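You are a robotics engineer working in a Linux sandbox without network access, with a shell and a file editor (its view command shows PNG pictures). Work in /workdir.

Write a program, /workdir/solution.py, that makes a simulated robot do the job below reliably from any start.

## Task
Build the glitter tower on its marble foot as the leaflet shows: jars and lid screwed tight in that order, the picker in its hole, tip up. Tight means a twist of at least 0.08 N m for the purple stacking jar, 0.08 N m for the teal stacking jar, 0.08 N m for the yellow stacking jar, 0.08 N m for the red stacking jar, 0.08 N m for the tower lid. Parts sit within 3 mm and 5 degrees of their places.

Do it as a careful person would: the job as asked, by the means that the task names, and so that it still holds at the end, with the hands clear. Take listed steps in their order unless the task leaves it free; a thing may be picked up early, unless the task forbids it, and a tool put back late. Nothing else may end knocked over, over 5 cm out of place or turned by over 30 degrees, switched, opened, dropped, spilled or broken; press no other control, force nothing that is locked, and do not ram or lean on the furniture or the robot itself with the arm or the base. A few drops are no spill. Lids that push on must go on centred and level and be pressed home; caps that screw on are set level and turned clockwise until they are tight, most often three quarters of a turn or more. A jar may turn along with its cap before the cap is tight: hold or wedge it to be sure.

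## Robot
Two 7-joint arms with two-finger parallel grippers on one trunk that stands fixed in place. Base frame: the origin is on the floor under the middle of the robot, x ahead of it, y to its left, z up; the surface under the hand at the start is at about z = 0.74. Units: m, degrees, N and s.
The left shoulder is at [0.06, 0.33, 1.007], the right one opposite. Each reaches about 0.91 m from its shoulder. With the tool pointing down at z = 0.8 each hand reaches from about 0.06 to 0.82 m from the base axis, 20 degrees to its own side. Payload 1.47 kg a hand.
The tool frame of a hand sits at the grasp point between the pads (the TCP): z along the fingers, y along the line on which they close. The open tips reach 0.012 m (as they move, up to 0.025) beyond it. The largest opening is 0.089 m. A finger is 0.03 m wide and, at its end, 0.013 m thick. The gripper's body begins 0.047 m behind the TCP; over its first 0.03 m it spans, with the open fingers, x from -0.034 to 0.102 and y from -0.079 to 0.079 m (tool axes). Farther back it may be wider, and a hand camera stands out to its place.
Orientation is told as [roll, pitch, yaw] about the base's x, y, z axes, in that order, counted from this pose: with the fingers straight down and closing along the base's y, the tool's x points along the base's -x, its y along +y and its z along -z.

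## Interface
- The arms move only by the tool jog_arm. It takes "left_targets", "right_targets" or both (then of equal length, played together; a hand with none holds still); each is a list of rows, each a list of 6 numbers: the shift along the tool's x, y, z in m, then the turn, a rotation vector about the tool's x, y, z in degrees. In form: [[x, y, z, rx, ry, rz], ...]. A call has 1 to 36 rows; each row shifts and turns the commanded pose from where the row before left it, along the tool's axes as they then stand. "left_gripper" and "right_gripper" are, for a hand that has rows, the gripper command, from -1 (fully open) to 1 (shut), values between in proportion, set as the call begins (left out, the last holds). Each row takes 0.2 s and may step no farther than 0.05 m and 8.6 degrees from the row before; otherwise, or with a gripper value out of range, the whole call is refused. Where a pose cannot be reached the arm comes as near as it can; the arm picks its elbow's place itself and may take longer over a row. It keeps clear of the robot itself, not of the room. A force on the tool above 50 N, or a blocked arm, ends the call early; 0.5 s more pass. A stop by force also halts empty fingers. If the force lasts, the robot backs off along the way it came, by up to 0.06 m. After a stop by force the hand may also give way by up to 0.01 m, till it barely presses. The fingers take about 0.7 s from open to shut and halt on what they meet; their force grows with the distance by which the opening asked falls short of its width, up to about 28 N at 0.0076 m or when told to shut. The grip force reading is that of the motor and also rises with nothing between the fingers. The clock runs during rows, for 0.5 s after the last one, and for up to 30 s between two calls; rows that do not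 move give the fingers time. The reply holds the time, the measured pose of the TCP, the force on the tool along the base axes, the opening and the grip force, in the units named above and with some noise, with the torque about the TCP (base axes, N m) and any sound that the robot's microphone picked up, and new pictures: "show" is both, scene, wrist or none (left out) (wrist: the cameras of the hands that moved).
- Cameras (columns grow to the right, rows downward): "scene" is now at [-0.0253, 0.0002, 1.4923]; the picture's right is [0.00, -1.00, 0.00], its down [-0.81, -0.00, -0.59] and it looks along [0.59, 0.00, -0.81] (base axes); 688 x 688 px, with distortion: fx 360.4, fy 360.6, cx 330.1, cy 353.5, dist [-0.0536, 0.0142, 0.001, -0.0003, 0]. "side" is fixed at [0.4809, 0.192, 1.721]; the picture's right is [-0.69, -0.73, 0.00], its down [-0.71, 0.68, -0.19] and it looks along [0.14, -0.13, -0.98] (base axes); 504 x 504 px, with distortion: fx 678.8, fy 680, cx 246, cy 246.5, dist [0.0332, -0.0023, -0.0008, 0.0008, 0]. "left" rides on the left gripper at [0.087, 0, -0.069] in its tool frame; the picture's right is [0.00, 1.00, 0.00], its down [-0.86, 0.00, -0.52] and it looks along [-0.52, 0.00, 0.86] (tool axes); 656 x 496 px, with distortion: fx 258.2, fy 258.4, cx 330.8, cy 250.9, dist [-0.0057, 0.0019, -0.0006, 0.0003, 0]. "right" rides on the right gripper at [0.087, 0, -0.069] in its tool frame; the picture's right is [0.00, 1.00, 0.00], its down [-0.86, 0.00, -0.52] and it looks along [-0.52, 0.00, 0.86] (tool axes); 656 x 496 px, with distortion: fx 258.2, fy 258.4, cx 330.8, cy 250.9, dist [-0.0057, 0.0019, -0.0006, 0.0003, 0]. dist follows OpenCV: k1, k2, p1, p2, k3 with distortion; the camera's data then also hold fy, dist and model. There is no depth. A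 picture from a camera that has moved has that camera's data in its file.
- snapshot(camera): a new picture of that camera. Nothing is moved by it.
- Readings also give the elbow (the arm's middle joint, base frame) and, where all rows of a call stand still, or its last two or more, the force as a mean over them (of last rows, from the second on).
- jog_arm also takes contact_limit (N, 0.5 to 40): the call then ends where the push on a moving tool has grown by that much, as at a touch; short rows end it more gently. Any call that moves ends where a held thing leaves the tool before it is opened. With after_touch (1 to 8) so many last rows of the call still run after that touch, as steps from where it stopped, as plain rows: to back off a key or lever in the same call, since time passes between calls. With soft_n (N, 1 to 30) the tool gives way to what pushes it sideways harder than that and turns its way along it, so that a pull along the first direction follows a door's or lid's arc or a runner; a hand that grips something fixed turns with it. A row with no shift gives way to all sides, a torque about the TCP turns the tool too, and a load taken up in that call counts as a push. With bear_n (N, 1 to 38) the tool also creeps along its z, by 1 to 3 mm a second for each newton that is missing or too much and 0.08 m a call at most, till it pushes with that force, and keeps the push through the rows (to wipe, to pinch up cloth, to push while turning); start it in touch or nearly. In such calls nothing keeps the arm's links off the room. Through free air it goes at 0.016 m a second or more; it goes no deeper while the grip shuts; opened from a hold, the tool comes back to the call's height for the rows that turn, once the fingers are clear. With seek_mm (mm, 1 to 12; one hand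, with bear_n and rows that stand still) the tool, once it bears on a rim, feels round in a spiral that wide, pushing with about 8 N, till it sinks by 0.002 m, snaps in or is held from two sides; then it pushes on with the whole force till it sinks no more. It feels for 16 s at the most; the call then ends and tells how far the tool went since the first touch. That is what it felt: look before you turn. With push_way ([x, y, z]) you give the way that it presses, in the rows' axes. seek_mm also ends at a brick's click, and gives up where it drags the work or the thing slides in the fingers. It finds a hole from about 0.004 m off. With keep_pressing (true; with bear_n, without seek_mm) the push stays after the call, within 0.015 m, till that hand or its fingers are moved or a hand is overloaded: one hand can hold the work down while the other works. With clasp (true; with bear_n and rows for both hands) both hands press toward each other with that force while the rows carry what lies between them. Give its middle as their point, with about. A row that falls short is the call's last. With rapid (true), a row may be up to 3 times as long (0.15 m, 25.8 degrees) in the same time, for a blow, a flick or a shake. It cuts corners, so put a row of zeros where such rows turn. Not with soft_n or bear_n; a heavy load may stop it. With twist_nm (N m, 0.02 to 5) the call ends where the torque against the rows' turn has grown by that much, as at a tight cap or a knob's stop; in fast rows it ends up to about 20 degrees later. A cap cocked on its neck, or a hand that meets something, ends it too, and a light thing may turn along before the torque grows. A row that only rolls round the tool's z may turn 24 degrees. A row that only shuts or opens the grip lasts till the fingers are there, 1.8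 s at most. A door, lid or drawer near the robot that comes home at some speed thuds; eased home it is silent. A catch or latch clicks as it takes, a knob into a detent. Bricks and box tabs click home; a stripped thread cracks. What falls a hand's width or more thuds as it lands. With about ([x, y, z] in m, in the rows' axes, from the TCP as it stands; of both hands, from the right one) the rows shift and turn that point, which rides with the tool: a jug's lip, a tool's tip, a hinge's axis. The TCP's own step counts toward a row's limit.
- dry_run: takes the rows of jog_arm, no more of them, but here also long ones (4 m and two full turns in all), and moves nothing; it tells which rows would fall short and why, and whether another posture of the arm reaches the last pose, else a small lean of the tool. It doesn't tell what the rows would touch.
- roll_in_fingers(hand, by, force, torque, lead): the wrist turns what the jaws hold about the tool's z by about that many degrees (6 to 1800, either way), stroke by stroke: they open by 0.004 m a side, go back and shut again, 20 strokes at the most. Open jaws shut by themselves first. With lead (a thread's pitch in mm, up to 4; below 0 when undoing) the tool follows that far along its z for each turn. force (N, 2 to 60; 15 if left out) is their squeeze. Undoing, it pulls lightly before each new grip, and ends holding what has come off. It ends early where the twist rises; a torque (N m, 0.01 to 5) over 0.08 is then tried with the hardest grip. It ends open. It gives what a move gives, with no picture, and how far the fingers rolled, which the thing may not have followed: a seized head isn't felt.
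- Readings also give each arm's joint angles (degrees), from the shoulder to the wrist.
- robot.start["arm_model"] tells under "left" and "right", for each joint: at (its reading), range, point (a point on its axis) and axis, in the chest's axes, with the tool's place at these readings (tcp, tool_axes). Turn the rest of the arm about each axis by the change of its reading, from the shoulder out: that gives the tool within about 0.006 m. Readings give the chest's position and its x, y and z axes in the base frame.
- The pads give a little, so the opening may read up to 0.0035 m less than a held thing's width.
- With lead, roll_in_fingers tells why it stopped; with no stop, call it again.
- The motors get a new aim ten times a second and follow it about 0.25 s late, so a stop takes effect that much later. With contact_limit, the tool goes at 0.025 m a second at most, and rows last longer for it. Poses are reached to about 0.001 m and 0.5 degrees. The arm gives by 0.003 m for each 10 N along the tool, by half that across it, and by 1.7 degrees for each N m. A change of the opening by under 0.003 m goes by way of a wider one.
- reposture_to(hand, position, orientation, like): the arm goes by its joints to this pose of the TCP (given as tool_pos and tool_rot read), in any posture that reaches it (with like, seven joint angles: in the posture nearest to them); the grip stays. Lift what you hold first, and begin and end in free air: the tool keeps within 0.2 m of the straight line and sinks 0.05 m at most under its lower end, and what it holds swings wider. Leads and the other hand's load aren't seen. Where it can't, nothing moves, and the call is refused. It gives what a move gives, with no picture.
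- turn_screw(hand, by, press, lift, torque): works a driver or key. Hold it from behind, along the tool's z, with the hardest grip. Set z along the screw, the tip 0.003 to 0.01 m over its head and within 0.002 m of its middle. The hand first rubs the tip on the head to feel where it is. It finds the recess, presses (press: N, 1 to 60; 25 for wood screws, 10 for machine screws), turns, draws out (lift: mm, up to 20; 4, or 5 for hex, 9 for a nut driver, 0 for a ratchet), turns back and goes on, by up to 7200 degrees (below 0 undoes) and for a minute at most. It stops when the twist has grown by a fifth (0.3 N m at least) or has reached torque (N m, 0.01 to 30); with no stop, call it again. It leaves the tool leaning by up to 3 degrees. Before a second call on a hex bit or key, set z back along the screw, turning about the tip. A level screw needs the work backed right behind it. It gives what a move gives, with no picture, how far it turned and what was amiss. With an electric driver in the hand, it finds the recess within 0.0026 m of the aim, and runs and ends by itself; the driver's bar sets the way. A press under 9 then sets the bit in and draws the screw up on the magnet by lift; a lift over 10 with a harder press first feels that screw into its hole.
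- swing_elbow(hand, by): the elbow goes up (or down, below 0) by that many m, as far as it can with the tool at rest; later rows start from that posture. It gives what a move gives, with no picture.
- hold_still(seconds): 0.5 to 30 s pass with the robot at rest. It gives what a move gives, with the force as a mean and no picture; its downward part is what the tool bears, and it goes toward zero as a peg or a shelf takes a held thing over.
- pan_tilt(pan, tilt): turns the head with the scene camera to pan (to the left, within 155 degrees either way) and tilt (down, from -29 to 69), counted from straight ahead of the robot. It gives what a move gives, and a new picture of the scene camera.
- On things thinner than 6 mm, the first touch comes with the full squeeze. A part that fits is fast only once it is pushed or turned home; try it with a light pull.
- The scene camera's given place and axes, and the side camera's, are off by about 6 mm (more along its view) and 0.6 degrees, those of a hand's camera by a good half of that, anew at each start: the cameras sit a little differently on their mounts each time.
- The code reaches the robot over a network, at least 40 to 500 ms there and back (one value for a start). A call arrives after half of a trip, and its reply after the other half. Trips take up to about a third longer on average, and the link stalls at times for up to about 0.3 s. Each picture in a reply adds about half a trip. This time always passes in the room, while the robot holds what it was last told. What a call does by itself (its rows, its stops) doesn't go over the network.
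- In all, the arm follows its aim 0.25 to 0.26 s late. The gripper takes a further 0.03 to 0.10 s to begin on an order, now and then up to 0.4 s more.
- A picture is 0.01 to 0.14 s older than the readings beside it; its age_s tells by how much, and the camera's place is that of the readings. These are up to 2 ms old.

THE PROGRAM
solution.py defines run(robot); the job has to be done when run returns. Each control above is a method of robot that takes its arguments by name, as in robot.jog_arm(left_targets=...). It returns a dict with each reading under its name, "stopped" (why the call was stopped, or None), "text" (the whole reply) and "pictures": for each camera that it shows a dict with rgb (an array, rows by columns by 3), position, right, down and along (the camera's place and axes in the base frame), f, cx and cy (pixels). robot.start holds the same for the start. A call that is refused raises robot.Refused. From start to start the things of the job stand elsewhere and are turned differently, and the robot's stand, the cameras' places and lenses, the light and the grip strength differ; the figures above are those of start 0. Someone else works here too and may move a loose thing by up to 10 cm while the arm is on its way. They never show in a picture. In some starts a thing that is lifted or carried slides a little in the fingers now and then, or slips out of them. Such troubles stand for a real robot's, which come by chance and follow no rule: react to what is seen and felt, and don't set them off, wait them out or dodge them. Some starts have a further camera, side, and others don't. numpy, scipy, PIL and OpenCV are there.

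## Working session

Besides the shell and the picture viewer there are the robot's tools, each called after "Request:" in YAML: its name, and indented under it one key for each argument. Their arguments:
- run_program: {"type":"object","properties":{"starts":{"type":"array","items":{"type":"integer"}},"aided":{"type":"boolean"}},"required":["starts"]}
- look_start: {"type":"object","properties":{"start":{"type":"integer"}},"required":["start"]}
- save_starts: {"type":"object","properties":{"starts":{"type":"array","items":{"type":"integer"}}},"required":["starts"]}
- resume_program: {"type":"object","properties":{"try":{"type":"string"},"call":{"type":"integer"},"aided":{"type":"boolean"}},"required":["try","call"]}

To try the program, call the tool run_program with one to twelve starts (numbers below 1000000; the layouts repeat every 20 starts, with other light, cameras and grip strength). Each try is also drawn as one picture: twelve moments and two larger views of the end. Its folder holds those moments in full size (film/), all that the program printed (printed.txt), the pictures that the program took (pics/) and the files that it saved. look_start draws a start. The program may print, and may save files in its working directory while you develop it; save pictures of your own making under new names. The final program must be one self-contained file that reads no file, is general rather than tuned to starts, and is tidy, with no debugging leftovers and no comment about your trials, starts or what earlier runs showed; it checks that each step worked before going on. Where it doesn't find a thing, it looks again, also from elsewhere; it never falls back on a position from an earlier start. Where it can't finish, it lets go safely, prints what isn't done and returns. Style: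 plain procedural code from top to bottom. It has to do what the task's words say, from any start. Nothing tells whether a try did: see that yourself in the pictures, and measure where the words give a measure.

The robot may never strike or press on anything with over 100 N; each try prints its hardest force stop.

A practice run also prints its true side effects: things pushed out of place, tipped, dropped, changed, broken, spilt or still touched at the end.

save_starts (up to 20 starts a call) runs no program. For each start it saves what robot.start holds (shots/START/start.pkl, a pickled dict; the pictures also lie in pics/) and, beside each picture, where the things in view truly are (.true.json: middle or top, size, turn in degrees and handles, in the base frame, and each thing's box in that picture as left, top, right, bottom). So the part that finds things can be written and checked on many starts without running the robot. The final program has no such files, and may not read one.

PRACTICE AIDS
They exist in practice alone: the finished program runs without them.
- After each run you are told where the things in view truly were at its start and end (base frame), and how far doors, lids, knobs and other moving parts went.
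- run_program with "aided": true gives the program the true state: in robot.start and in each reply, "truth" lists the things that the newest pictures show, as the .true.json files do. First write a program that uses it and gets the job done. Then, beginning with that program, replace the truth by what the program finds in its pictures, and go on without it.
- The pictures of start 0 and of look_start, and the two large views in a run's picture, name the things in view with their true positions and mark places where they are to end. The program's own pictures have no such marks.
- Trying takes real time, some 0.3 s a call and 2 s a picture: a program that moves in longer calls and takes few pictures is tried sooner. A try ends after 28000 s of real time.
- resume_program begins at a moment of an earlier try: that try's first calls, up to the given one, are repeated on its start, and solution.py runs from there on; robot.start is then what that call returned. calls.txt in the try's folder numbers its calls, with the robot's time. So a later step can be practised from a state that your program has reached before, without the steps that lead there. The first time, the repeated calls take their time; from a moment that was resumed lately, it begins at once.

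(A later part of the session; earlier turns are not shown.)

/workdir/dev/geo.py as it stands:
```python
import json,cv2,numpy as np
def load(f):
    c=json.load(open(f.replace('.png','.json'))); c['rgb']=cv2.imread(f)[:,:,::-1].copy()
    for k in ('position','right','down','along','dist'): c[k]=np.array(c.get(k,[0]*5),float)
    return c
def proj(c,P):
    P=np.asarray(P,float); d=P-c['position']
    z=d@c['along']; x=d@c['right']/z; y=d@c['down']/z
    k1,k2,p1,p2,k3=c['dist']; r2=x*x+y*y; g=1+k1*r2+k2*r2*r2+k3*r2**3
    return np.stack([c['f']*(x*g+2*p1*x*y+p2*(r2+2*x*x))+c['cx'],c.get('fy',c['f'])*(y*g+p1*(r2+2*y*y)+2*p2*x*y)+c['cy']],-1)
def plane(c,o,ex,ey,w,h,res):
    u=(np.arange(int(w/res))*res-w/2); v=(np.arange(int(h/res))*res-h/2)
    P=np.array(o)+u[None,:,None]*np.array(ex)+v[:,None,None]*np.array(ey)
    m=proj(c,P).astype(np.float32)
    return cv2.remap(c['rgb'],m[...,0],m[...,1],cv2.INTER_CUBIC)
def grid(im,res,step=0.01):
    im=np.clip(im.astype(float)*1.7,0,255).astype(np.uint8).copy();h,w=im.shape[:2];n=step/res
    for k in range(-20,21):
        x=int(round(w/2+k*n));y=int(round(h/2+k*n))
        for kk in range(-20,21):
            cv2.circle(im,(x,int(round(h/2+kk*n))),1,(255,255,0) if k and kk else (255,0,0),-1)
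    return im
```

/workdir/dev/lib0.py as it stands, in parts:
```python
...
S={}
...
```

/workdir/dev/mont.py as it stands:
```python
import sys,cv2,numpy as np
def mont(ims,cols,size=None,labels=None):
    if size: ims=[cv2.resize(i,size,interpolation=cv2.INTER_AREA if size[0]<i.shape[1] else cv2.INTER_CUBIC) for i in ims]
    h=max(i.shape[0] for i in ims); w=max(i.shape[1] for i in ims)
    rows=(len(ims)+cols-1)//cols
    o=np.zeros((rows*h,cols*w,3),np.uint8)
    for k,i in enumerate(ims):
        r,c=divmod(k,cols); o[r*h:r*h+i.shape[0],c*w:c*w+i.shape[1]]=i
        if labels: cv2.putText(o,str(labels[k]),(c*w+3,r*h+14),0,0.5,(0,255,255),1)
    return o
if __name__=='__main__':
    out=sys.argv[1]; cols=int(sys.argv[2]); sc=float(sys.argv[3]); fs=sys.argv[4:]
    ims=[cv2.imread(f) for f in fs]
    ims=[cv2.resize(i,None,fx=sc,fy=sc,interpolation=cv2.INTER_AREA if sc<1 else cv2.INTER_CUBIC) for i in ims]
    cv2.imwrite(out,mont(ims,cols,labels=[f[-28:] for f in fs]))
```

```bash
cd /workdir; d=$(ls -d runs/* | tail -1); cat $d/printed.txt | head -8
```

```text
fast [ 0.1  0.6 -0.5][ 0.2  0.2 -0.2] [-0.1  0.9 -0.7][ 0.2  0.2 -0.3] [-0.1  0.8 -0.7][ 0.2  0.1 -0.3] [-0.1  0.8 -0.7][ 0.2  0.2 -0.3] [37.0, 29.7, -16.7, 96.1, 9.7, 55.9, -13.5]
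down fast [-0.6  1.  -0.6][ 0.2  0.2 -0.3]
down slow [-0.1 -0.5 -0.8][ 0.2  0.2 -0.3]
small [-0.4  0.6 -0.4] [0.  0.8 0.5] [0.4 0.7 0.4] [-0.2  0.4  0.6] [-0.1  0.   0.6] [0.  0.6 0.3] [-0.1  0.2 -0.6] [ 0.   0.3 -0.3] [ 0.1  0.1 -0.2] [0.1 0.1 0.1]
turn [-0.1  0.   0.1] [-0.4 -0.3  0. ] [-0.8  0.7 -0.1] [-1.1  0.2  0.1] [-0.9 -0.5  0.3]
fast [-0.6  0.1  1.5][-0.1  0.2 -0.3] [-0.5  0.3  0.7][-0.1  0.2 -0.4] [-0.5  0.3  0.7][-0.1  0.2 -0.4] [-0.5  0.4  0.7][-0.1  0.2 -0.4] [20.3, 55.0, -19.3, 53.9, 16.4, 73.6, -6.3]
down fast [-0.2 -0.6 -1.3][0.  0.2 0.1]
down slow [ 0.4  0.2 -0.3][-0.1  0.1  0.1]
```

```bash
cd /workdir
cat > solution.py <<'E'
import numpy as np, json
from scipy.spatial.transform import Rotation as Rot
R0=np.diag([-1.,1.,-1.]); S={}; aim={}
SH={'left':np.array([.06,.33,1.007]),'right':np.array([.06,-.33,1.007])}
def axes(e): return Rot.from_euler('xyz',e,degrees=True).as_matrix()@R0
def rows_for(h,goal):
    a=aim[h]; d=np.array(goal,float)-a
    n=int(max(1,np.ceil(np.linalg.norm(d[:3])/.045),np.ceil(np.linalg.norm(d[3:])/8)))
    P=[a+d*k/n for k in range(n+1)]; aim[h]=P[-1]
    return [[float(v) for v in np.r_[axes(p[3:]).T@(q[:3]-p[:3]),Rot.from_matrix(axes(p[3:]).T@axes(q[3:])).as_rotvec(degrees=True)]] for p,q in zip(P,P[1:])]
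LOG=[]
def go(robot,h,goal,tag=None,**k):
    rows=rows_for(h,goal)+([[0]*6] if tag else [])
    while rows:
        last=len(rows)<=36
        r=robot.jog_arm(**{h+'_targets':rows[:36]},**k,**({'show':'wrist'} if tag and last else {})); rows=rows[36:]; S.update(r)
        if r['stopped'] or 'out of reach' in r['text']: print('!!',tag,r['stopped'],[l for l in r['text'].split('\n') if 'reach' in l])
    if tag:
        t=r['truth']; t=t['things'] if isinstance(t,dict) else t
        LOG.append(dict(tag=tag,hand=h,truth=t,pos=r[h+'_tool_pos'],rot=r[h+'_tool_rot'],q=r[h+'_joint angles'],w=r[h+'_grip_width'],time=r['time_s']))
        for x in t: T[x['name']]=x
T={}
def run(robot):
    S.update(robot.start)
    t=S['truth']; t=t['things'] if isinstance(t,dict) else t
    for x in t: T[x['name']]=x
    for h in SH: aim[h]=np.r_[S[h+'_tool_pos'],S[h+'_tool_rot']]
    go(robot,'right',[.30,-.42,1.10,0,0,-40])
    go(robot,'left',[.30,.42,1.10,0,0,40])
    r=robot.pan_tilt(pan=6,tilt=48)
    go(robot,'right',[.45,-.12,1.05,0,0,-15],'survey')
    go(robot,'right',[.50,-.12,1.00,0,0,-100],'survey')
    go(robot,'right',[.30,-.42,1.10,0,0,-40])
    go(robot,'left',[.48,.16,1.08,0,0,15],'survey')
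    go(robot,'left',[.56,.02,1.05,0,0,80],'survey')
    go(robot,'left',[.62,.18,1.02,0,0,160],'survey')
    go(robot,'left',[.56,.26,1.00,0,0,260],'survey')
    for n in ('marble foot','black stacking jar','purple stacking jar','teal stacking jar','yellow stacking jar','red stacking jar','tower lid'):
        c=np.array(T[n]['centre']); d=c-SH['left']; r=np.hypot(*d[:2]); az=np.degrees(np.arctan2(d[1],d[0]))
        top=T[n]['foot_top_z'][1]
        b=0 if r<.69 else min(40,(r-.68)/.004)
        go(robot,'left',[*aim['left'][:2],.95,*aim['left'][3:]])
        yaw=az+180 if b else az+np.random.default_rng(int(c[0]*1000)).uniform(60,300)
        go(robot,'left',[*(c[:2]-(d[:2]/r*.03 if b else 0)),.93,0,b,yaw],left_gripper=-.5)
        go(robot,'left',[*c[:2],top+.085,0,b,yaw],'hover '+n)
        c=np.array(T[n]['centre'])
        go(robot,'left',[*c[:2],top+.04,0,b,yaw],'low '+n)
    go(robot,'left',[*aim['left'][:2],.95,*aim['left'][3:]])
    go(robot,'left',[.35,.40,1.05,0,0,100])
    c=np.array(T['gem picker']['centre']); yaw=T['gem picker']['yaw']+90
    go(robot,'right',[*c[:2],.95,0,0,yaw],right_gripper=.3)
    go(robot,'right',[*c[:2],.86,0,0,yaw],'hover gem picker')
    c=np.array(T['gem picker']['centre']); yaw=T['gem picker']['yaw']+90
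    go(robot,'right',[*c[:2],.80,0,0,yaw],'low gem picker')
    json.dump(LOG,open('log.json','w'))
E
```

```text
(no output)
```

Request:
run_program:
  starts: [4,8,5,12]
  aided: true

```text
start 4: the program ran to its end; ended at 87 s after 43 calls; force stops 0; side effects: none; picture: runs/012_start4/film.png
truly, at the start (base frame, m): marble foot middle [0.734, 0.197, 0.751], turned -152.0 degrees; black stacking jar middle [0.789, 0.077, 0.756], turned -141.0 degrees; gem picker middle [0.58, -0.048, 0.758], turned -135.0 degrees; purple stacking jar middle [0.572, 0.215, 0.756], turned 116.0 degrees; teal stacking jar middle [0.597, -0.173, 0.756], turned 71.0 degrees; yellow stacking jar middle [0.67, 0.058, 0.756], turned 129.0 degrees; red stacking jar middle [0.724, -0.099, 0.756], turned 73.0 degrees; tower lid middle [0.832, 0.264, 0.747], turned -105.0 degrees; picker rest middle [0.573, -0.041, 0.749], turned -135.0 degrees
truly, at the end (base frame, m): marble foot middle [0.734, 0.197, 0.751], turned -152.0 degrees; black stacking jar middle [0.789, 0.077, 0.756], turned -141.0 degrees; gem picker middle [0.58, -0.048, 0.758], turned -135.0 degrees; purple stacking jar middle [0.572, 0.215, 0.756], turned 116.0 degrees; teal stacking jar middle [0.597, -0.173, 0.756], turned 71.0 degrees; yellow stacking jar middle [0.67, 0.058, 0.756], turned 129.0 degrees; red stacking jar middle [0.724, -0.099, 0.756], turned 73.0 degrees; tower lid middle [0.832, 0.264, 0.747], turned -105.0 degrees; picker rest middle [0.573, -0.041, 0.749], turned -135.0 degrees; glitter tower leaflet middle [1.023, -0.044, 0.873], turned -141.0 degrees
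truly, parts that move: light switch rocker turns from -7 (shut) to 7 (open) degrees: 7 at the start, 7 to 7 on the way, 7 at the end

start 8: the program ran to its end; ended at 117 s after 43 calls; force stops 0; side effects: none; picture: runs/012_start8/film.png
truly, at the start (base frame, m): marble foot middle [0.523, 0.085, 0.751], turned 128.0 degrees; black stacking jar middle [0.657, 0.19, 0.756], turned 51.0 degrees; gem picker middle [0.504, -0.094, 0.758], turned -152.0 degrees; purple stacking jar middle [0.675, 0.106, 0.756], turned -46.0 degrees; teal stacking jar middle [0.419, -0.132, 0.756], turned -177.0 degrees; yellow stacking jar middle [0.706, 0.28, 0.756], turned -146.0 degrees; red stacking jar middle [0.758, 0.172, 0.756], turned -114.0 degrees; tower lid middle [0.649, 0.015, 0.747], turned -124.0 degrees; picker rest middle [0.5, -0.086, 0.749], turned -152.0 degrees; glitter tower leaflet middle [0.777, -0.188, 0.873], turned -121.0 degrees
truly, at the end (base frame, m): marble foot middle [0.523, 0.085, 0.751], turned 128.0 degrees; black stacking jar middle [0.657, 0.19, 0.756], turned 51.0 degrees; gem picker middle [0.504, -0.094, 0.758], turned -152.0 degrees; purple stacking jar middle [0.675, 0.106, 0.756], turned -46.0 degrees; teal stacking jar middle [0.419, -0.132, 0.756], turned -177.0 degrees; yellow stacking jar middle [0.706, 0.28, 0.756], turned -146.0 degrees; red stacking jar middle [0.758, 0.172, 0.756], turned -114.0 degrees; tower lid middle [0.649, 0.015, 0.747], turned -124.0 degrees; picker rest middle [0.5, -0.086, 0.749], turned -152.0 degrees; glitter tower leaflet middle [0.777, -0.188, 0.873], turned -121.0 degrees
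truly, parts that move: light switch rocker turns from -7 (shut) to 7 (open) degrees: 7 at the start, 7 to 7 on the way, 7 at the end

start 5: the program ran to its end; ended at 95 s after 43 calls; force stops 0; side effects: none; picture: runs/012_start5/film.png
truly, at the start (base frame, m): marble foot middle [0.715, 0.272, 0.751], turned -1.0 degrees; black stacking jar middle [0.689, 0.123, 0.756], turned 50.0 degrees; gem picker middle [0.475, -0.053, 0.758], turned -155.0 degrees; purple stacking jar middle [0.537, 0.011, 0.756], turned 151.0 degrees; teal stacking jar middle [0.589, 0.067, 0.756], turned -179.0 degrees; yellow stacking jar middle [0.805, 0.032, 0.756], turned 129.0 degrees; red stacking jar middle [0.598, -0.075, 0.756], turned -45.0 degrees; tower lid middle [0.853, 0.244, 0.747], turned -152.0 degrees; picker rest middle [0.471, -0.045, 0.749], turned -155.0 degrees
truly, at the end (base frame, m): marble foot middle [0.715, 0.272, 0.751], turned -1.0 degrees; black stacking jar middle [0.689, 0.123, 0.756], turned 50.0 degrees; gem picker middle [0.475, -0.053, 0.758], turned -155.0 degrees; purple stacking jar middle [0.537, 0.011, 0.756], turned 151.0 degrees; teal stacking jar middle [0.589, 0.067, 0.756], turned -179.0 degrees; yellow stacking jar middle [0.758, -0.003, 0.756], turned 134.0 degrees; red stacking jar middle [0.598, -0.075, 0.756], turned -45.0 degrees; tower lid middle [0.853, 0.244, 0.747], turned -152.0 degrees; picker rest middle [0.471, -0.045, 0.749], turned -155.0 degrees; glitter tower leaflet middle [0.885, -0.121, 0.873], turned -130.0 degrees
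truly, parts that move: light switch rocker turns from -7 (shut) to 7 (open) degrees: 7 at the start, 7 to 7 on the way, 7 at the end

start 12: the program ran to its end; ended at 91 s after 43 calls; force stops 0; side effects: none; picture: runs/012_start12/film.png
truly, at the start (base frame, m): marble foot middle [0.659, 0.269, 0.751], turned 163.0 degrees; black stacking jar middle [0.708, 0.114, 0.756], turned 130.0 degrees; gem picker middle [0.595, -0.075, 0.758], turned -135.0 degrees; purple stacking jar middle [0.769, 0.018, 0.756], turned -25.0 degrees; teal stacking jar middle [0.579, -0.177, 0.756], turned 86.0 degrees; yellow stacking jar middle [0.562, 0.197, 0.756], turned 62.0 degrees; red stacking jar middle [0.502, 0.055, 0.756], turned 31.0 degrees; tower lid middle [0.87, 0.19, 0.747], turned -30.0 degrees; picker rest middle [0.588, -0.068, 0.749], turned -135.0 degrees; light switch rocker middle [0.695, -0.483, 1.193], turned to 7.0 degrees (shut -7.0, open 7.0)
truly, at the end (base frame, m): marble foot middle [0.75, 0.236, 0.751], turned 164.0 degrees; black stacking jar middle [0.708, 0.114, 0.756], turned 130.0 degrees; gem picker middle [0.595, -0.075, 0.758], turned -135.0 degrees; purple stacking jar middle [0.769, 0.018, 0.756], turned -25.0 degrees; teal stacking jar middle [0.579, -0.177, 0.756], turned 86.0 degrees; yellow stacking jar middle [0.562, 0.197, 0.756], turned 62.0 degrees; red stacking jar middle [0.502, 0.055, 0.756], turned 31.0 degrees; tower lid middle [0.87, 0.19, 0.747], turned -30.0 degrees; picker rest middle [0.588, -0.068, 0.749], turned -135.0 degrees; glitter tower leaflet middle [0.902, -0.065, 0.873], turned -131.0 degrees
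truly, parts that move: light switch rocker turns from -7 (shut) to 7 (open) degrees: 7 at the start, 7 to 7 on the way, 7 at the end
```

```bash
cd /workdir; cat runs/012_start*/printed.txt | cut -c1-250; python3 - <<'E'
import json,glob,sys,cv2
sys.path.insert(0,'dev')
from mont import mont
for s,n in ((5,'yellow stacking jar'),(12,'marble foot')):
    for l in json.load(open(f'runs/012_start{s}/log.json')):
        t=[x for x in l['truth'] if x['name']==n]
        if t and (n in l['tag'] or 'black' in l['tag'] or l['tag']=='survey'): print(s,l['tag'],l['time'],l['pos'],t[0]['centre'],l['q'])
fs=sorted(glob.glob('runs/012_start4/pics/*.png'))[4:]
print(len(fs))
cv2.imwrite('v/a.png',mont([cv2.imread(f) for f in fs[:20]],5,(394,298),[f[-13:] for f in fs]))
E
```

```text
5 survey 9.7 [0.4492, -0.1198, 1.0513] [0.805, 0.032, 0.756] [29.9, -7.2, -1.4, 111.0, -0.3, 76.2, -136.6]
5 survey 13.0 [0.5002, -0.1211, 1.0009] [0.805, 0.032, 0.756] [25.9, 2.1, -0.5, 108.8, -0.2, 69.0, -54.3]
5 survey 19.2 [0.4789, 0.1579, 1.081] [0.805, 0.032, 0.756] [69.9, -7.5, -44.3, 104.0, -5.3, 81.2, -138.3]
5 survey 22.1 [0.5589, 0.0195, 1.0495] [0.805, 0.032, 0.756] [64.9, 30.0, -48.5, 72.4, 22.2, 86.9, -81.0]
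5 survey 25.2 [0.6203, 0.1812, 1.0195] [0.805, 0.032, 0.756] [59.0, 34.7, -63.8, 79.7, 30.9, 84.5, -23.5]
5 survey 28.9 [0.5598, 0.2593, 1.0013] [0.805, 0.032, 0.756] [79.5, 40.9, -93.7, 102.2, 41.4, 83.0, 58.8]
5 hover black stacking jar 44.6 [0.6889, 0.1229, 0.8599] [0.805, 0.032, 0.756] [40.4, 50.3, -36.7, 68.9, 29.3, 69.9, -96.4]
5 low black stacking jar 46.0 [0.6881, 0.123, 0.8145] [0.805, 0.032, 0.756] [41.2, 53.6, -36.6, 71.5, 32.0, 65.1, -97.9]
5 hover yellow stacking jar 65.0 [0.8029, 0.0336, 0.8554] [0.805, 0.032, 0.756] [44.0, 63.6, -41.0, 60.3, 51.6, 39.4, -23.2]
5 low yellow stacking jar 66.5 [0.804, 0.0336, 0.811] [0.758, -0.003, 0.756] [42.7, 67.4, -38.2, 59.6, 52.7, 35.3, -24.3]
12 survey 8.1 [0.4499, -0.1204, 1.0507] [0.659, 0.269, 0.751] [60.4, -8.4, -29.8, 111.0, -4.3, 76.3, -132.9]
12 survey 11.2 [0.4996, -0.1207, 1.0004] [0.659, 0.269, 0.751] [53.3, 2.5, -28.4, 108.8, 1.3, 69.1, -55.5]
12 survey 16.2 [0.4787, 0.1585, 1.079] [0.659, 0.269, 0.751] [91.1, -12.3, -62.0, 104.1, -10.9, 81.9, -133.9]
12 survey 19.0 [0.5606, 0.0198, 1.0501] [0.659, 0.269, 0.751] [71.5, 36.2, -62.8, 71.1, 31.9, 90.3, -85.7]
12 survey 22.0 [0.62, 0.1808, 1.0205] [0.659, 0.269, 0.751] [63.6, 43.4, -77.2, 78.6, 42.2, 89.8, -29.4]
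12 survey 25.6 [0.56, 0.2605, 1.0006] [0.659, 0.269, 0.751] [76.5, 54.5, -101.0, 100.7, 53.2, 92.4, 51.4]
12 hover marble foot 34.0 [0.6583, 0.2701, 0.8472] [0.659, 0.269, 0.751] [43.7, 43.8, -50.1, 91.0, 36.5, 62.7, -138.8]
12 low marble foot 35.2 [0.6584, 0.2709, 0.8024] [0.682, 0.261, 0.751] [42.6, 47.6, -47.8, 92.4, 39.8, 58.3, -140.6]
12 hover black stacking jar 41.2 [0.7087, 0.1149, 0.857] [0.75, 0.236, 0.751] [45.5, 64.4, -59.2, 57.3, 51.8, 81.1, -30.9]
12 low black stacking jar 42.5 [0.7087, 0.1139, 0.8119] [0.75, 0.236, 0.751] [46.0, 67.0, -56.9, 60.0, 52.7, 76.1, -31.8]
23
```

View /workdir/v/a.png

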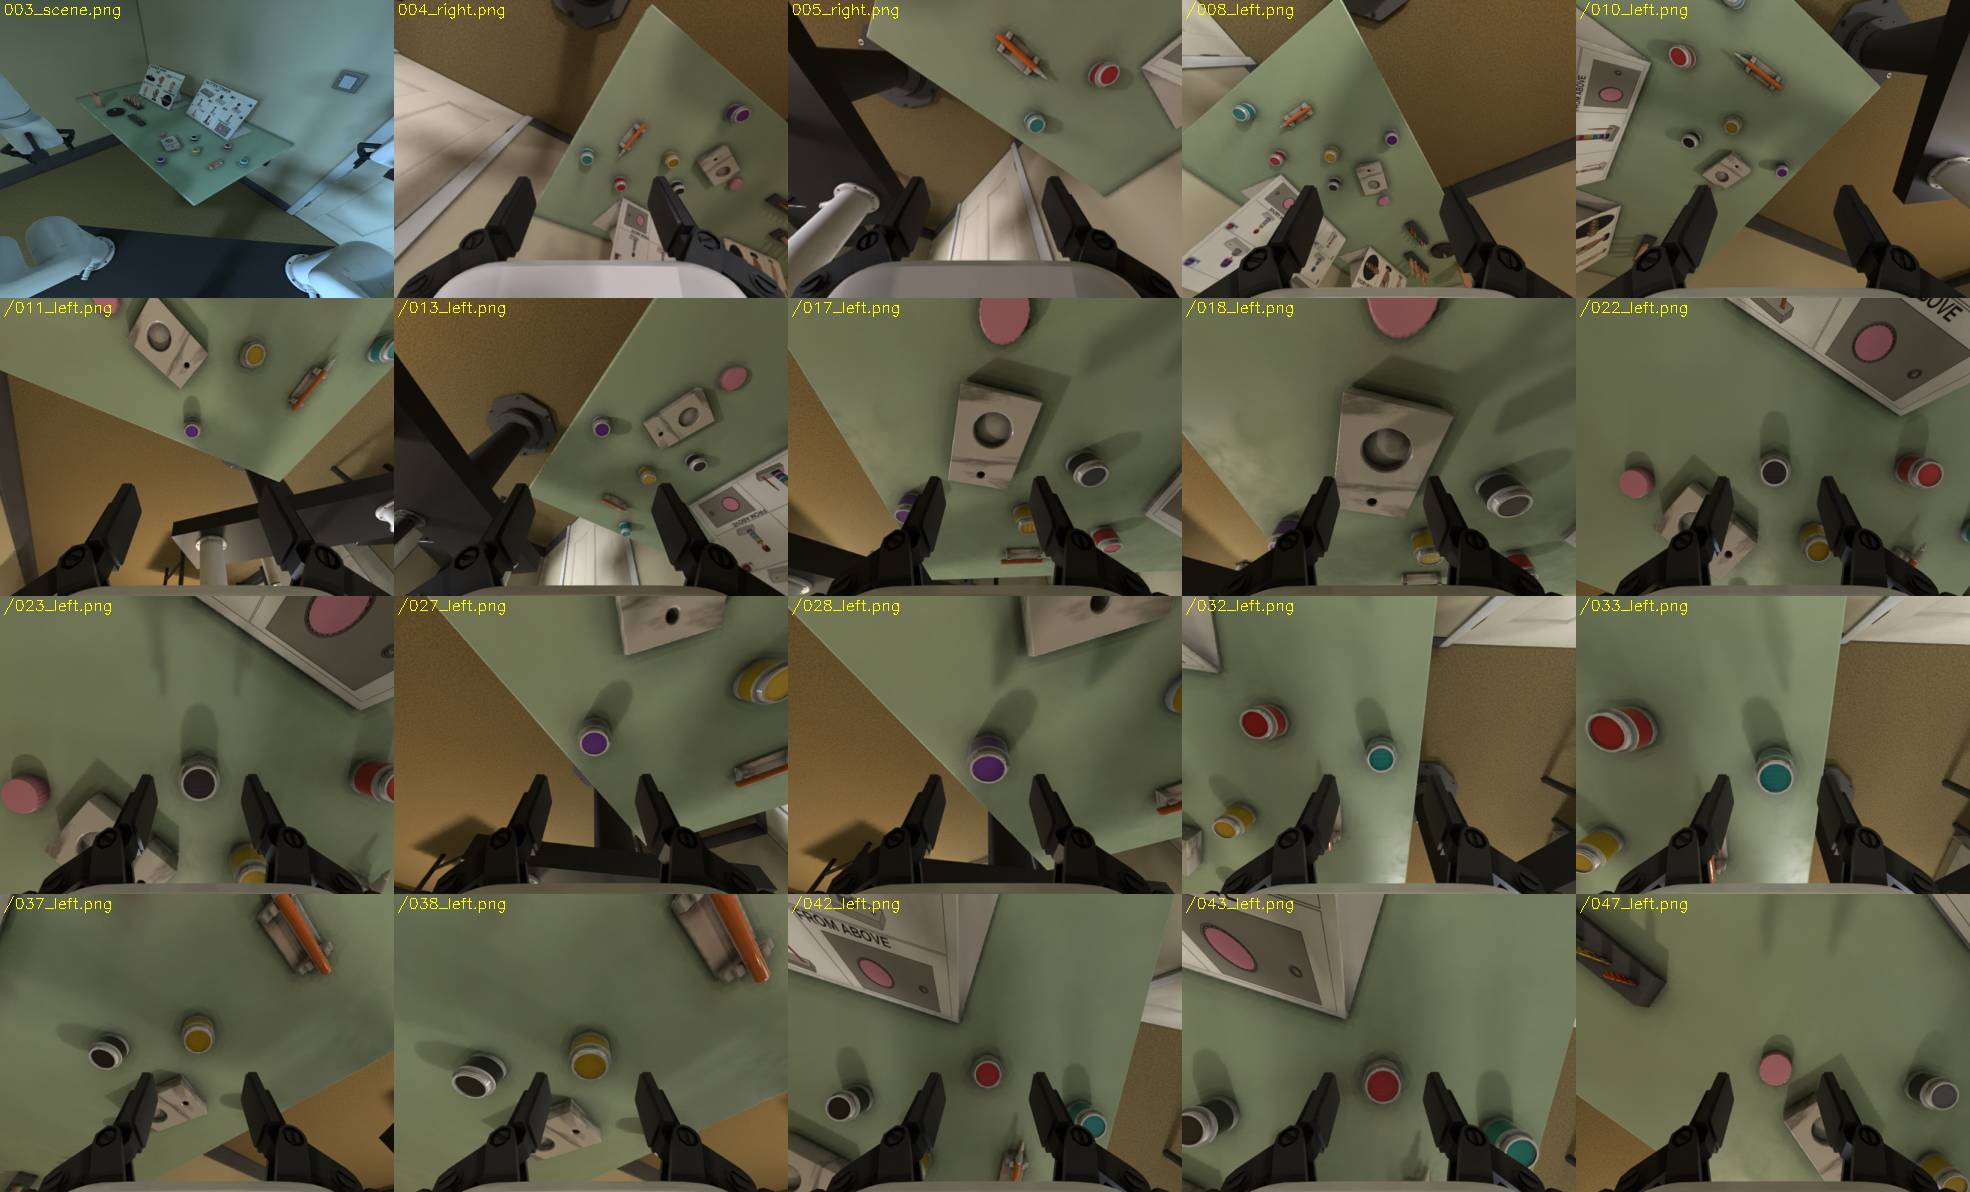

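```bash
cd /workdir; cp solution.py dev/collect.py
```

```text
(no output)
```

Request:
run_program:
  starts: [21,22,23,26,27,29,30,31,33,35]
  aided: true

```text
start 21: the program ran to its end; ended at 101 s after 43 calls; force stops 0; side effects: none; picture: runs/013_start21/film.png
truly, at the start (base frame, m): marble foot middle [0.651, 0.267, 0.751], turned -94.0 degrees; black stacking jar middle [0.628, 0.108, 0.756], turned -130.0 degrees; gem picker middle [0.574, -0.018, 0.758], turned -135.0 degrees; purple stacking jar middle [0.804, 0.311, 0.756], turned 145.0 degrees; teal stacking jar middle [0.66, 0.029, 0.756], turned -38.0 degrees; yellow stacking jar middle [0.832, 0.212, 0.756], turned 3.0 degrees; red stacking jar middle [0.442, 0.024, 0.756], turned 85.0 degrees; tower lid middle [0.514, 0.181, 0.747], turned -93.0 degrees; picker rest middle [0.567, -0.011, 0.749], turned -135.0 degrees
truly, at the end (base frame, m): marble foot middle [0.651, 0.267, 0.751], turned -94.0 degrees; black stacking jar middle [0.628, 0.108, 0.756], turned -130.0 degrees; gem picker middle [0.574, -0.018, 0.758], turned -135.0 degrees; purple stacking jar middle [0.804, 0.311, 0.756], turned 145.0 degrees; teal stacking jar middle [0.66, 0.029, 0.756], turned -38.0 degrees; yellow stacking jar middle [0.832, 0.212, 0.756], turned 3.0 degrees; red stacking jar middle [0.442, 0.024, 0.756], turned 85.0 degrees; tower lid middle [0.514, 0.181, 0.747], turned -93.0 degrees; picker rest middle [0.567, -0.011, 0.749], turned -135.0 degrees; glitter tower leaflet middle [0.814, -0.101, 0.873], turned -118.0 degrees
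truly, parts that move: light switch rocker turns from -7 (shut) to 7 (open) degrees: 7 at the start, 7 to 7 on the way, 7 at the end

start 22: the program ran to its end; ended at 88 s after 43 calls; force stops 0; side effects: none; picture: runs/013_start22/film.png
truly, at the start (base frame, m): marble foot middle [0.583, -0.011, 0.751], turned -171.0 degrees; black stacking jar middle [0.405, 0.012, 0.756], turned -11.0 degrees; gem picker middle [0.436, -0.172, 0.758], turned -143.0 degrees; purple stacking jar middle [0.645, 0.106, 0.756], turned -44.0 degrees; teal stacking jar middle [0.565, -0.168, 0.756], turned 34.0 degrees; yellow stacking jar middle [0.518, 0.146, 0.756], turned 74.0 degrees; red stacking jar middle [0.651, -0.138, 0.756], turned -95.0 degrees; tower lid middle [0.708, 0.147, 0.747], turned -173.0 degrees; picker rest middle [0.43, -0.164, 0.749], turned -143.0 degrees
truly, at the end (base frame, m): marble foot middle [0.583, -0.011, 0.751], turned -171.0 degrees; black stacking jar middle [0.405, 0.012, 0.756], turned -11.0 degrees; gem picker middle [0.436, -0.172, 0.758], turned -143.0 degrees; purple stacking jar middle [0.645, 0.106, 0.756], turned -44.0 degrees; teal stacking jar middle [0.565, -0.168, 0.756], turned 34.0 degrees; yellow stacking jar middle [0.518, 0.146, 0.756], turned 74.0 degrees; red stacking jar middle [0.651, -0.138, 0.756], turned -95.0 degrees; tower lid middle [0.708, 0.147, 0.747], turned -173.0 degrees; picker rest middle [0.43, -0.164, 0.749], turned -143.0 degrees; glitter tower leaflet middle [0.86, -0.195, 0.873], turned -136.0 degrees

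start 23: the program ran to its end; ended at 93 s after 43 calls; force stops 0; side effects: none; picture: runs/013_start23/film.png
truly, at the start (base frame, m): marble foot middle [0.56, 0.029, 0.751], turned 128.0 degrees; black stacking jar middle [0.757, 0.073, 0.756], turned -124.0 degrees; gem picker middle [0.489, -0.119, 0.758], turned -126.0 degrees; purple stacking jar middle [0.743, 0.334, 0.756], turned -78.0 degrees; teal stacking jar middle [0.465, 0.156, 0.756], turned -28.0 degrees; yellow stacking jar middle [0.648, -0.04, 0.756], turned 118.0 degrees; red stacking jar middle [0.39, -0.075, 0.756], turned -58.0 degrees; tower lid middle [0.7, 0.124, 0.747], turned 104.0 degrees; picker rest middle [0.481, -0.114, 0.749], turned -126.0 degrees
truly, at the end (base frame, m): marble foot middle [0.56, 0.029, 0.751], turned 128.0 degrees; black stacking jar middle [0.757, 0.073, 0.756], turned -124.0 degrees; gem picker middle [0.489, -0.119, 0.758], turned -126.0 degrees; purple stacking jar middle [0.743, 0.334, 0.756], turned -78.0 degrees; teal stacking jar middle [0.465, 0.156, 0.756], turned -28.0 degrees; yellow stacking jar middle [0.648, -0.04, 0.756], turned 118.0 degrees; red stacking jar middle [0.39, -0.075, 0.756], turned -58.0 degrees; tower lid middle [0.7, 0.124, 0.747], turned 104.0 degrees; picker rest middle [0.481, -0.114, 0.749], turned -126.0 degrees; glitter tower leaflet middle [0.819, -0.155, 0.873], turned -144.0 degrees
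truly, parts that move: light switch rocker turns from -7 (shut) to 7 (open) degrees: 7 at the start, 7 to 7 on the way, 7 at the end

start 26: the program ran to its end; ended at 84 s after 43 calls; force stops 0; side effects: none; picture: runs/013_start26/film.png
truly, at the start (base frame, m): marble foot middle [0.632, 0.073, 0.751], turned 110.0 degrees; black stacking jar middle [0.671, -0.054, 0.756], turned -149.0 degrees; gem picker middle [0.548, -0.123, 0.758], turned -116.0 degrees; purple stacking jar middle [0.512, 0.012, 0.756], turned 101.0 degrees; teal stacking jar middle [0.442, 0.05, 0.756], turned 154.0 degrees; yellow stacking jar middle [0.818, 0.195, 0.756], turned -79.0 degrees; red stacking jar middle [0.727, 0.17, 0.756], turned -124.0 degrees; tower lid middle [0.795, 0.119, 0.747], turned -57.0 degrees; picker rest middle [0.539, -0.119, 0.749], turned -116.0 degrees
truly, at the end (base frame, m): marble foot middle [0.632, 0.073, 0.751], turned 110.0 degrees; black stacking jar middle [0.671, -0.054, 0.756], turned -149.0 degrees; gem picker middle [0.548, -0.123, 0.758], turned -116.0 degrees; purple stacking jar middle [0.512, 0.012, 0.756], turned 101.0 degrees; teal stacking jar middle [0.442, 0.05, 0.756], turned 154.0 degrees; yellow stacking jar middle [0.818, 0.195, 0.756], turned -79.0 degrees; red stacking jar middle [0.727, 0.17, 0.756], turned -124.0 degrees; tower lid middle [0.795, 0.119, 0.747], turned -57.0 degrees; picker rest middle [0.539, -0.119, 0.749], turned -116.0 degrees; glitter tower leaflet middle [0.813, -0.138, 0.873], turned -135.0 degrees
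truly, parts that move: light switch rocker turns from -7 (shut) to 7 (open) degrees: 7 at the start, 7 to 7 on the way, 7 at the end

start 27: the program ran to its end; ended at 91 s after 43 calls; force stops 0; side effects: none; picture: runs/013_start27/film.png
truly, at the start (base frame, m): marble foot middle [0.657, 0.129, 0.751], turned 0.0 degrees; black stacking jar middle [0.644, -0.046, 0.756], turned -151.0 degrees; gem picker middle [0.463, -0.074, 0.758], turned -126.0 degrees; purple stacking jar middle [0.67, 0.28, 0.756], turned 119.0 degrees; teal stacking jar middle [0.478, 0.12, 0.756], turned 24.0 degrees; yellow stacking jar middle [0.535, 0.214, 0.756], turned -52.0 degrees; red stacking jar middle [0.695, 0.015, 0.756], turned -129.0 degrees; tower lid middle [0.766, 0.25, 0.747], turned -7.0 degrees; picker rest middle [0.456, -0.069, 0.749], turned -126.0 degrees
truly, at the end (base frame, m): marble foot middle [0.657, 0.129, 0.751], turned 0.0 degrees; black stacking jar middle [0.644, -0.046, 0.756], turned -151.0 degrees; gem picker middle [0.463, -0.074, 0.758], turned -126.0 degrees; purple stacking jar middle [0.666, 0.279, 0.756], turned 120.0 degrees; teal stacking jar middle [0.478, 0.12, 0.756], turned 24.0 degrees; yellow stacking jar middle [0.532, 0.211, 0.756], turned -52.0 degrees; red stacking jar middle [0.695, 0.015, 0.756], turned -129.0 degrees; tower lid middle [0.687, 0.238, 0.747], turned -2.0 degrees; picker rest middle [0.456, -0.069, 0.749], turned -126.0 degrees; glitter tower leaflet middle [0.887, -0.086, 0.873], turned -144.0 degrees
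truly, parts that move: light switch rocker turns from -7 (shut) to 7 (open) degrees: 7 at the start, 7 to 7 on the way, 7 at the end
!! hover black stacking jar None ['left hand out of reach, approached as far as the arm can: row 1 (row 1: joint 1 at its end (1 is at the shoulder); short by 0.022 m and 0.0 degrees)']
!! None None ['left hand out of reach, approached as far as the arm can: row 2 (row 2: joint 1 at its end (1 is at the shoulder); short by 0.021 m and 0.0 degrees)']

start 29: the program ran to its end; ended at 91 s after 43 calls; force stops 0; side effects: none; picture: runs/013_start29/film.png
truly, at the start (base frame, m): marble foot middle [0.59, 0.069, 0.751], turned -20.0 degrees; black stacking jar middle [0.709, -0.04, 0.756], turned -50.0 degrees; gem picker middle [0.538, -0.083, 0.758], turned -96.0 degrees; purple stacking jar middle [0.411, 0.009, 0.756], turned 176.0 degrees; teal stacking jar middle [0.664, 0.165, 0.756], turned -61.0 degrees; yellow stacking jar middle [0.695, -0.144, 0.756], turned -25.0 degrees; red stacking jar middle [0.736, 0.116, 0.756], turned -26.0 degrees; tower lid middle [0.782, 0.006, 0.747], turned 22.0 degrees; picker rest middle [0.528, -0.082, 0.749], turned -96.0 degrees
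truly, at the end (base frame, m): marble foot middle [0.59, 0.069, 0.751], turned -20.0 degrees; black stacking jar middle [0.709, -0.04, 0.756], turned -50.0 degrees; gem picker middle [0.538, -0.083, 0.758], turned -96.0 degrees; purple stacking jar middle [0.411, 0.009, 0.756], turned 176.0 degrees; teal stacking jar middle [0.664, 0.165, 0.756], turned -61.0 degrees; yellow stacking jar middle [0.695, -0.144, 0.756], turned -25.0 degrees; red stacking jar middle [0.736, 0.116, 0.756], turned -26.0 degrees; tower lid middle [0.782, 0.006, 0.747], turned 22.0 degrees; picker rest middle [0.528, -0.082, 0.749], turned -96.0 degrees; glitter tower leaflet middle [0.872, -0.182, 0.873], turned -133.0 degrees
truly, parts that move: light switch rocker turns from -7 (shut) to 7 (open) degrees: 7 at the start, 7 to 7 on the way, 7 at the end

start 30: the program ran to its end; ended at 89 s after 43 calls; force stops 0; side effects: none; picture: runs/013_start30/film.png
truly, at the start (base frame, m): marble foot middle [0.683, 0.142, 0.751], turned -57.0 degrees; black stacking jar middle [0.505, 0.151, 0.756], turned 120.0 degrees; gem picker middle [0.581, 0.028, 0.758], turned -168.0 degrees; purple stacking jar middle [0.819, 0.264, 0.756], turned -176.0 degrees; teal stacking jar middle [0.761, 0.21, 0.756], turned 67.0 degrees; yellow stacking jar middle [0.704, 0.397, 0.756], turned -49.0 degrees; red stacking jar middle [0.62, 0.29, 0.756], turned 111.0 degrees; tower lid middle [0.716, 0.273, 0.747], turned -138.0 degrees; picker rest middle [0.579, 0.037, 0.749], turned -168.0 degrees
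truly, at the end (base frame, m): marble foot middle [0.683, 0.142, 0.751], turned -57.0 degrees; black stacking jar middle [0.505, 0.151, 0.756], turned 120.0 degrees; gem picker middle [0.581, 0.028, 0.758], turned -168.0 degrees; purple stacking jar middle [0.819, 0.264, 0.756], turned -176.0 degrees; teal stacking jar middle [0.761, 0.21, 0.756], turned 67.0 degrees; yellow stacking jar middle [0.704, 0.397, 0.756], turned -49.0 degrees; red stacking jar middle [0.62, 0.29, 0.756], turned 111.0 degrees; tower lid middle [0.716, 0.273, 0.747], turned -138.0 degrees; picker rest middle [0.579, 0.037, 0.749], turned -168.0 degrees; glitter tower leaflet middle [0.853, -0.085, 0.873], turned -132.0 degrees
truly, parts that move: light switch rocker turns from -7 (shut) to 7 (open) degrees: 7 at the start, 7 to 7 on the way, 7 at the end

start 31: the program ran to its end; ended at 91 s after 43 calls; force stops 0; side effects: none; picture: runs/013_start31/film.png
truly, at the start (base frame, m): marble foot middle [0.667, 0.06, 0.751], turned -5.0 degrees; black stacking jar middle [0.541, 0.131, 0.756], turned -50.0 degrees; gem picker middle [0.563, -0.095, 0.758], turned -138.0 degrees; purple stacking jar middle [0.565, 0.237, 0.756], turned -140.0 degrees; teal stacking jar middle [0.432, 0.014, 0.756], turned 136.0 degrees; yellow stacking jar middle [0.616, -0.044, 0.756], turned -31.0 degrees; red stacking jar middle [0.485, 0.179, 0.756], turned -8.0 degrees; tower lid middle [0.68, 0.252, 0.747], turned 87.0 degrees; picker rest middle [0.557, -0.088, 0.749], turned -138.0 degrees; glitter tower leaflet middle [0.819, -0.113, 0.873], turned -134.0 degrees
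truly, at the end (base frame, m): marble foot middle [0.667, 0.06, 0.751], turned -5.0 degrees; black stacking jar middle [0.541, 0.131, 0.756], turned -50.0 degrees; gem picker middle [0.563, -0.095, 0.758], turned -138.0 degrees; purple stacking jar middle [0.565, 0.237, 0.756], turned -140.0 degrees; teal stacking jar middle [0.432, 0.014, 0.756], turned 136.0 degrees; yellow stacking jar middle [0.616, -0.044, 0.756], turned -31.0 degrees; red stacking jar middle [0.485, 0.179, 0.756], turned -8.0 degrees; tower lid middle [0.68, 0.252, 0.747], turned 87.0 degrees; picker rest middle [0.557, -0.088, 0.749], turned -138.0 degrees; glitter tower leaflet middle [0.819, -0.113, 0.873], turned -134.0 degrees
truly, parts that move: light switch rocker turns from -7 (shut) to 7 (open) degrees: 7 at the start, 7 to 7 on the way, 7 at the end

start 33: the program ran to its end; ended at 85 s after 43 calls; force stops 0; side effects: none; picture: runs/013_start33/film.png
truly, at the start (base frame, m): marble foot middle [0.533, 0.099, 0.751], turned -25.0 degrees; black stacking jar middle [0.67, 0.352, 0.756], turned -94.0 degrees; gem picker middle [0.452, -0.04, 0.758], turned -148.0 degrees; purple stacking jar middle [0.753, 0.264, 0.756], turned 4.0 degrees; teal stacking jar middle [0.659, 0.05, 0.756], turned -153.0 degrees; yellow stacking jar middle [0.696, -0.01, 0.756], turned 101.0 degrees; red stacking jar middle [0.656, 0.207, 0.756], turned -123.0 degrees; tower lid middle [0.894, 0.247, 0.747], turned 84.0 degrees; picker rest middle [0.447, -0.032, 0.749], turned -148.0 degrees; glitter tower leaflet middle [0.822, -0.121, 0.873], turned -130.0 degrees
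truly, at the end (base frame, m): marble foot middle [0.533, 0.099, 0.751], turned -25.0 degrees; black stacking jar middle [0.67, 0.352, 0.756], turned -94.0 degrees; gem picker middle [0.452, -0.04, 0.758], turned -148.0 degrees; purple stacking jar middle [0.753, 0.264, 0.756], turned 4.0 degrees; teal stacking jar middle [0.659, 0.05, 0.756], turned -153.0 degrees; yellow stacking jar middle [0.696, -0.01, 0.756], turned 101.0 degrees; red stacking jar middle [0.656, 0.207, 0.756], turned -123.0 degrees; tower lid middle [0.894, 0.247, 0.747], turned 84.0 degrees; picker rest middle [0.447, -0.032, 0.749], turned -148.0 degrees; glitter tower leaflet middle [0.822, -0.121, 0.873], turned -130.0 degrees
truly, parts that move: light switch rocker turns from -7 (shut) to 7 (open) degrees: 7 at the start, 7 to 7 on the way, 7 at the end

start 35: the program ran to its end; ended at 75 s after 43 calls; force stops 0; side effects: none; picture: runs/013_start35/film.png
truly, at the start (base frame, m): marble foot middle [0.673, 0.186, 0.751], turned -120.0 degrees; black stacking jar middle [0.673, -0.072, 0.756], turned -55.0 degrees; gem picker middle [0.512, 0.046, 0.758], turned -107.0 degrees; purple stacking jar middle [0.761, 0.064, 0.756], turned -109.0 degrees; teal stacking jar middle [0.597, 0.248, 0.756], turned 40.0 degrees; yellow stacking jar middle [0.719, 0.335, 0.756], turned -153.0 degrees; red stacking jar middle [0.505, -0.139, 0.756], turned 99.0 degrees; tower lid middle [0.875, 0.198, 0.747], turned -92.0 degrees; picker rest middle [0.503, 0.049, 0.749], turned -107.0 degrees; glitter tower leaflet middle [0.867, -0.123, 0.873], turned -127.0 degrees
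truly, at the end (base frame, m): marble foot middle [0.673, 0.186, 0.751], turned -120.0 degrees; black stacking jar middle [0.673, -0.072, 0.756], turned -55.0 degrees; gem picker middle [0.512, 0.046, 0.758], turned -107.0 degrees; purple stacking jar middle [0.761, 0.064, 0.756], turned -109.0 degrees; teal stacking jar middle [0.597, 0.248, 0.756], turned 40.0 degrees; yellow stacking jar middle [0.719, 0.335, 0.756], turned -153.0 degrees; red stacking jar middle [0.505, -0.139, 0.756], turned 99.0 degrees; tower lid middle [0.875, 0.198, 0.747], turned -92.0 degrees; picker rest middle [0.503, 0.049, 0.749], turned -107.0 degrees; glitter tower leaflet middle [0.867, -0.123, 0.873], turned -127.0 degrees
truly, parts that move: light switch rocker turns from -7 (shut) to 7 (open) degrees: 7 at the start, 7 to 7 on the way, 7 at the end
!! survey None ['left hand out of reach, approached as far as the arm can: row 2 (row 2: joint 7 at its end (1 is at the shoulder); short by 0.015 m and 6.0 degrees)']
!! survey None ['left hand out of reach, approached as far as the arm can: row 1 (row 1: joint 7 at its end (1 is at the shoulder); short by 0.016 m and 8.0 degrees)']
!! survey None ['left hand out of reach, approached as far as the arm can: row 1 (row 1: joint 7 at its end (1 is at the shoulder); short by 0.008 m and 7.0 degrees)']
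!! None None ['left hand out of reach, approached as far as the arm can: row 2 (row 2: joint 7 at its end (1 is at the shoulder); short by 0.022 m and 5.0 degrees)']
!! hover marble foot None ['left hand out of reach, approached as far as the arm can: row 1 (row 1: joint 7 at its end (1 is at the shoulder); short by 0.006 m and 0.0 degrees)']
!! low marble foot None ['left hand out of reach, approached as far as the arm can: row 1 (row 1: joint 7 at its end (1 is at the shoulder); short by 0.032 m and 1.0 degrees)']
!! None None ['left hand out of reach, approached as far as the arm can: row 4 (row 4: joint 7 at its end (1 is at the shoulder); short by 0.01 m and 0.0 degrees)']
!! None None ['left hand out of reach, approached as far as the arm can: row 13 (row 13: the arm is stretched; short by 0.013 m and 7.0 degrees)']
!! None None ['left hand out of reach, approached as far as the arm can: row 6 (row 6: joint 7 at its end (1 is at the shoulder); short by 0.003 m and 1.0 degrees)']
!! None None ['left hand out of reach, approached as far as the arm can: row 4 (row 4: joint 7 at its end (1 is at the shoulder); short by 0.016 m and 0.0 degrees)']
!! None None ['left hand out of reach, approached as far as the arm can: row 6 (row 6: joint 7 at its end (1 is at the shoulder); short by 0.015 m and 1.0 degrees)']
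!! None None ['left hand out of reach, approached as far as the arm can: row 4 (row 4: joint 7 at its end (1 is at the shoulder); short by 0.02 m and 0.0 degrees)']
!! None None ["left hand out of reach, approached as far as the arm can: row 11 (row 11: the arm would meet the robot's body; short by 0.041 m and 5.0 degrees)"]
!! None None ['left hand out of reach, approached as far as the arm can: row 7 (row 7: the arm is stretched; short by 0.021 m and 3.0 degrees)']
```

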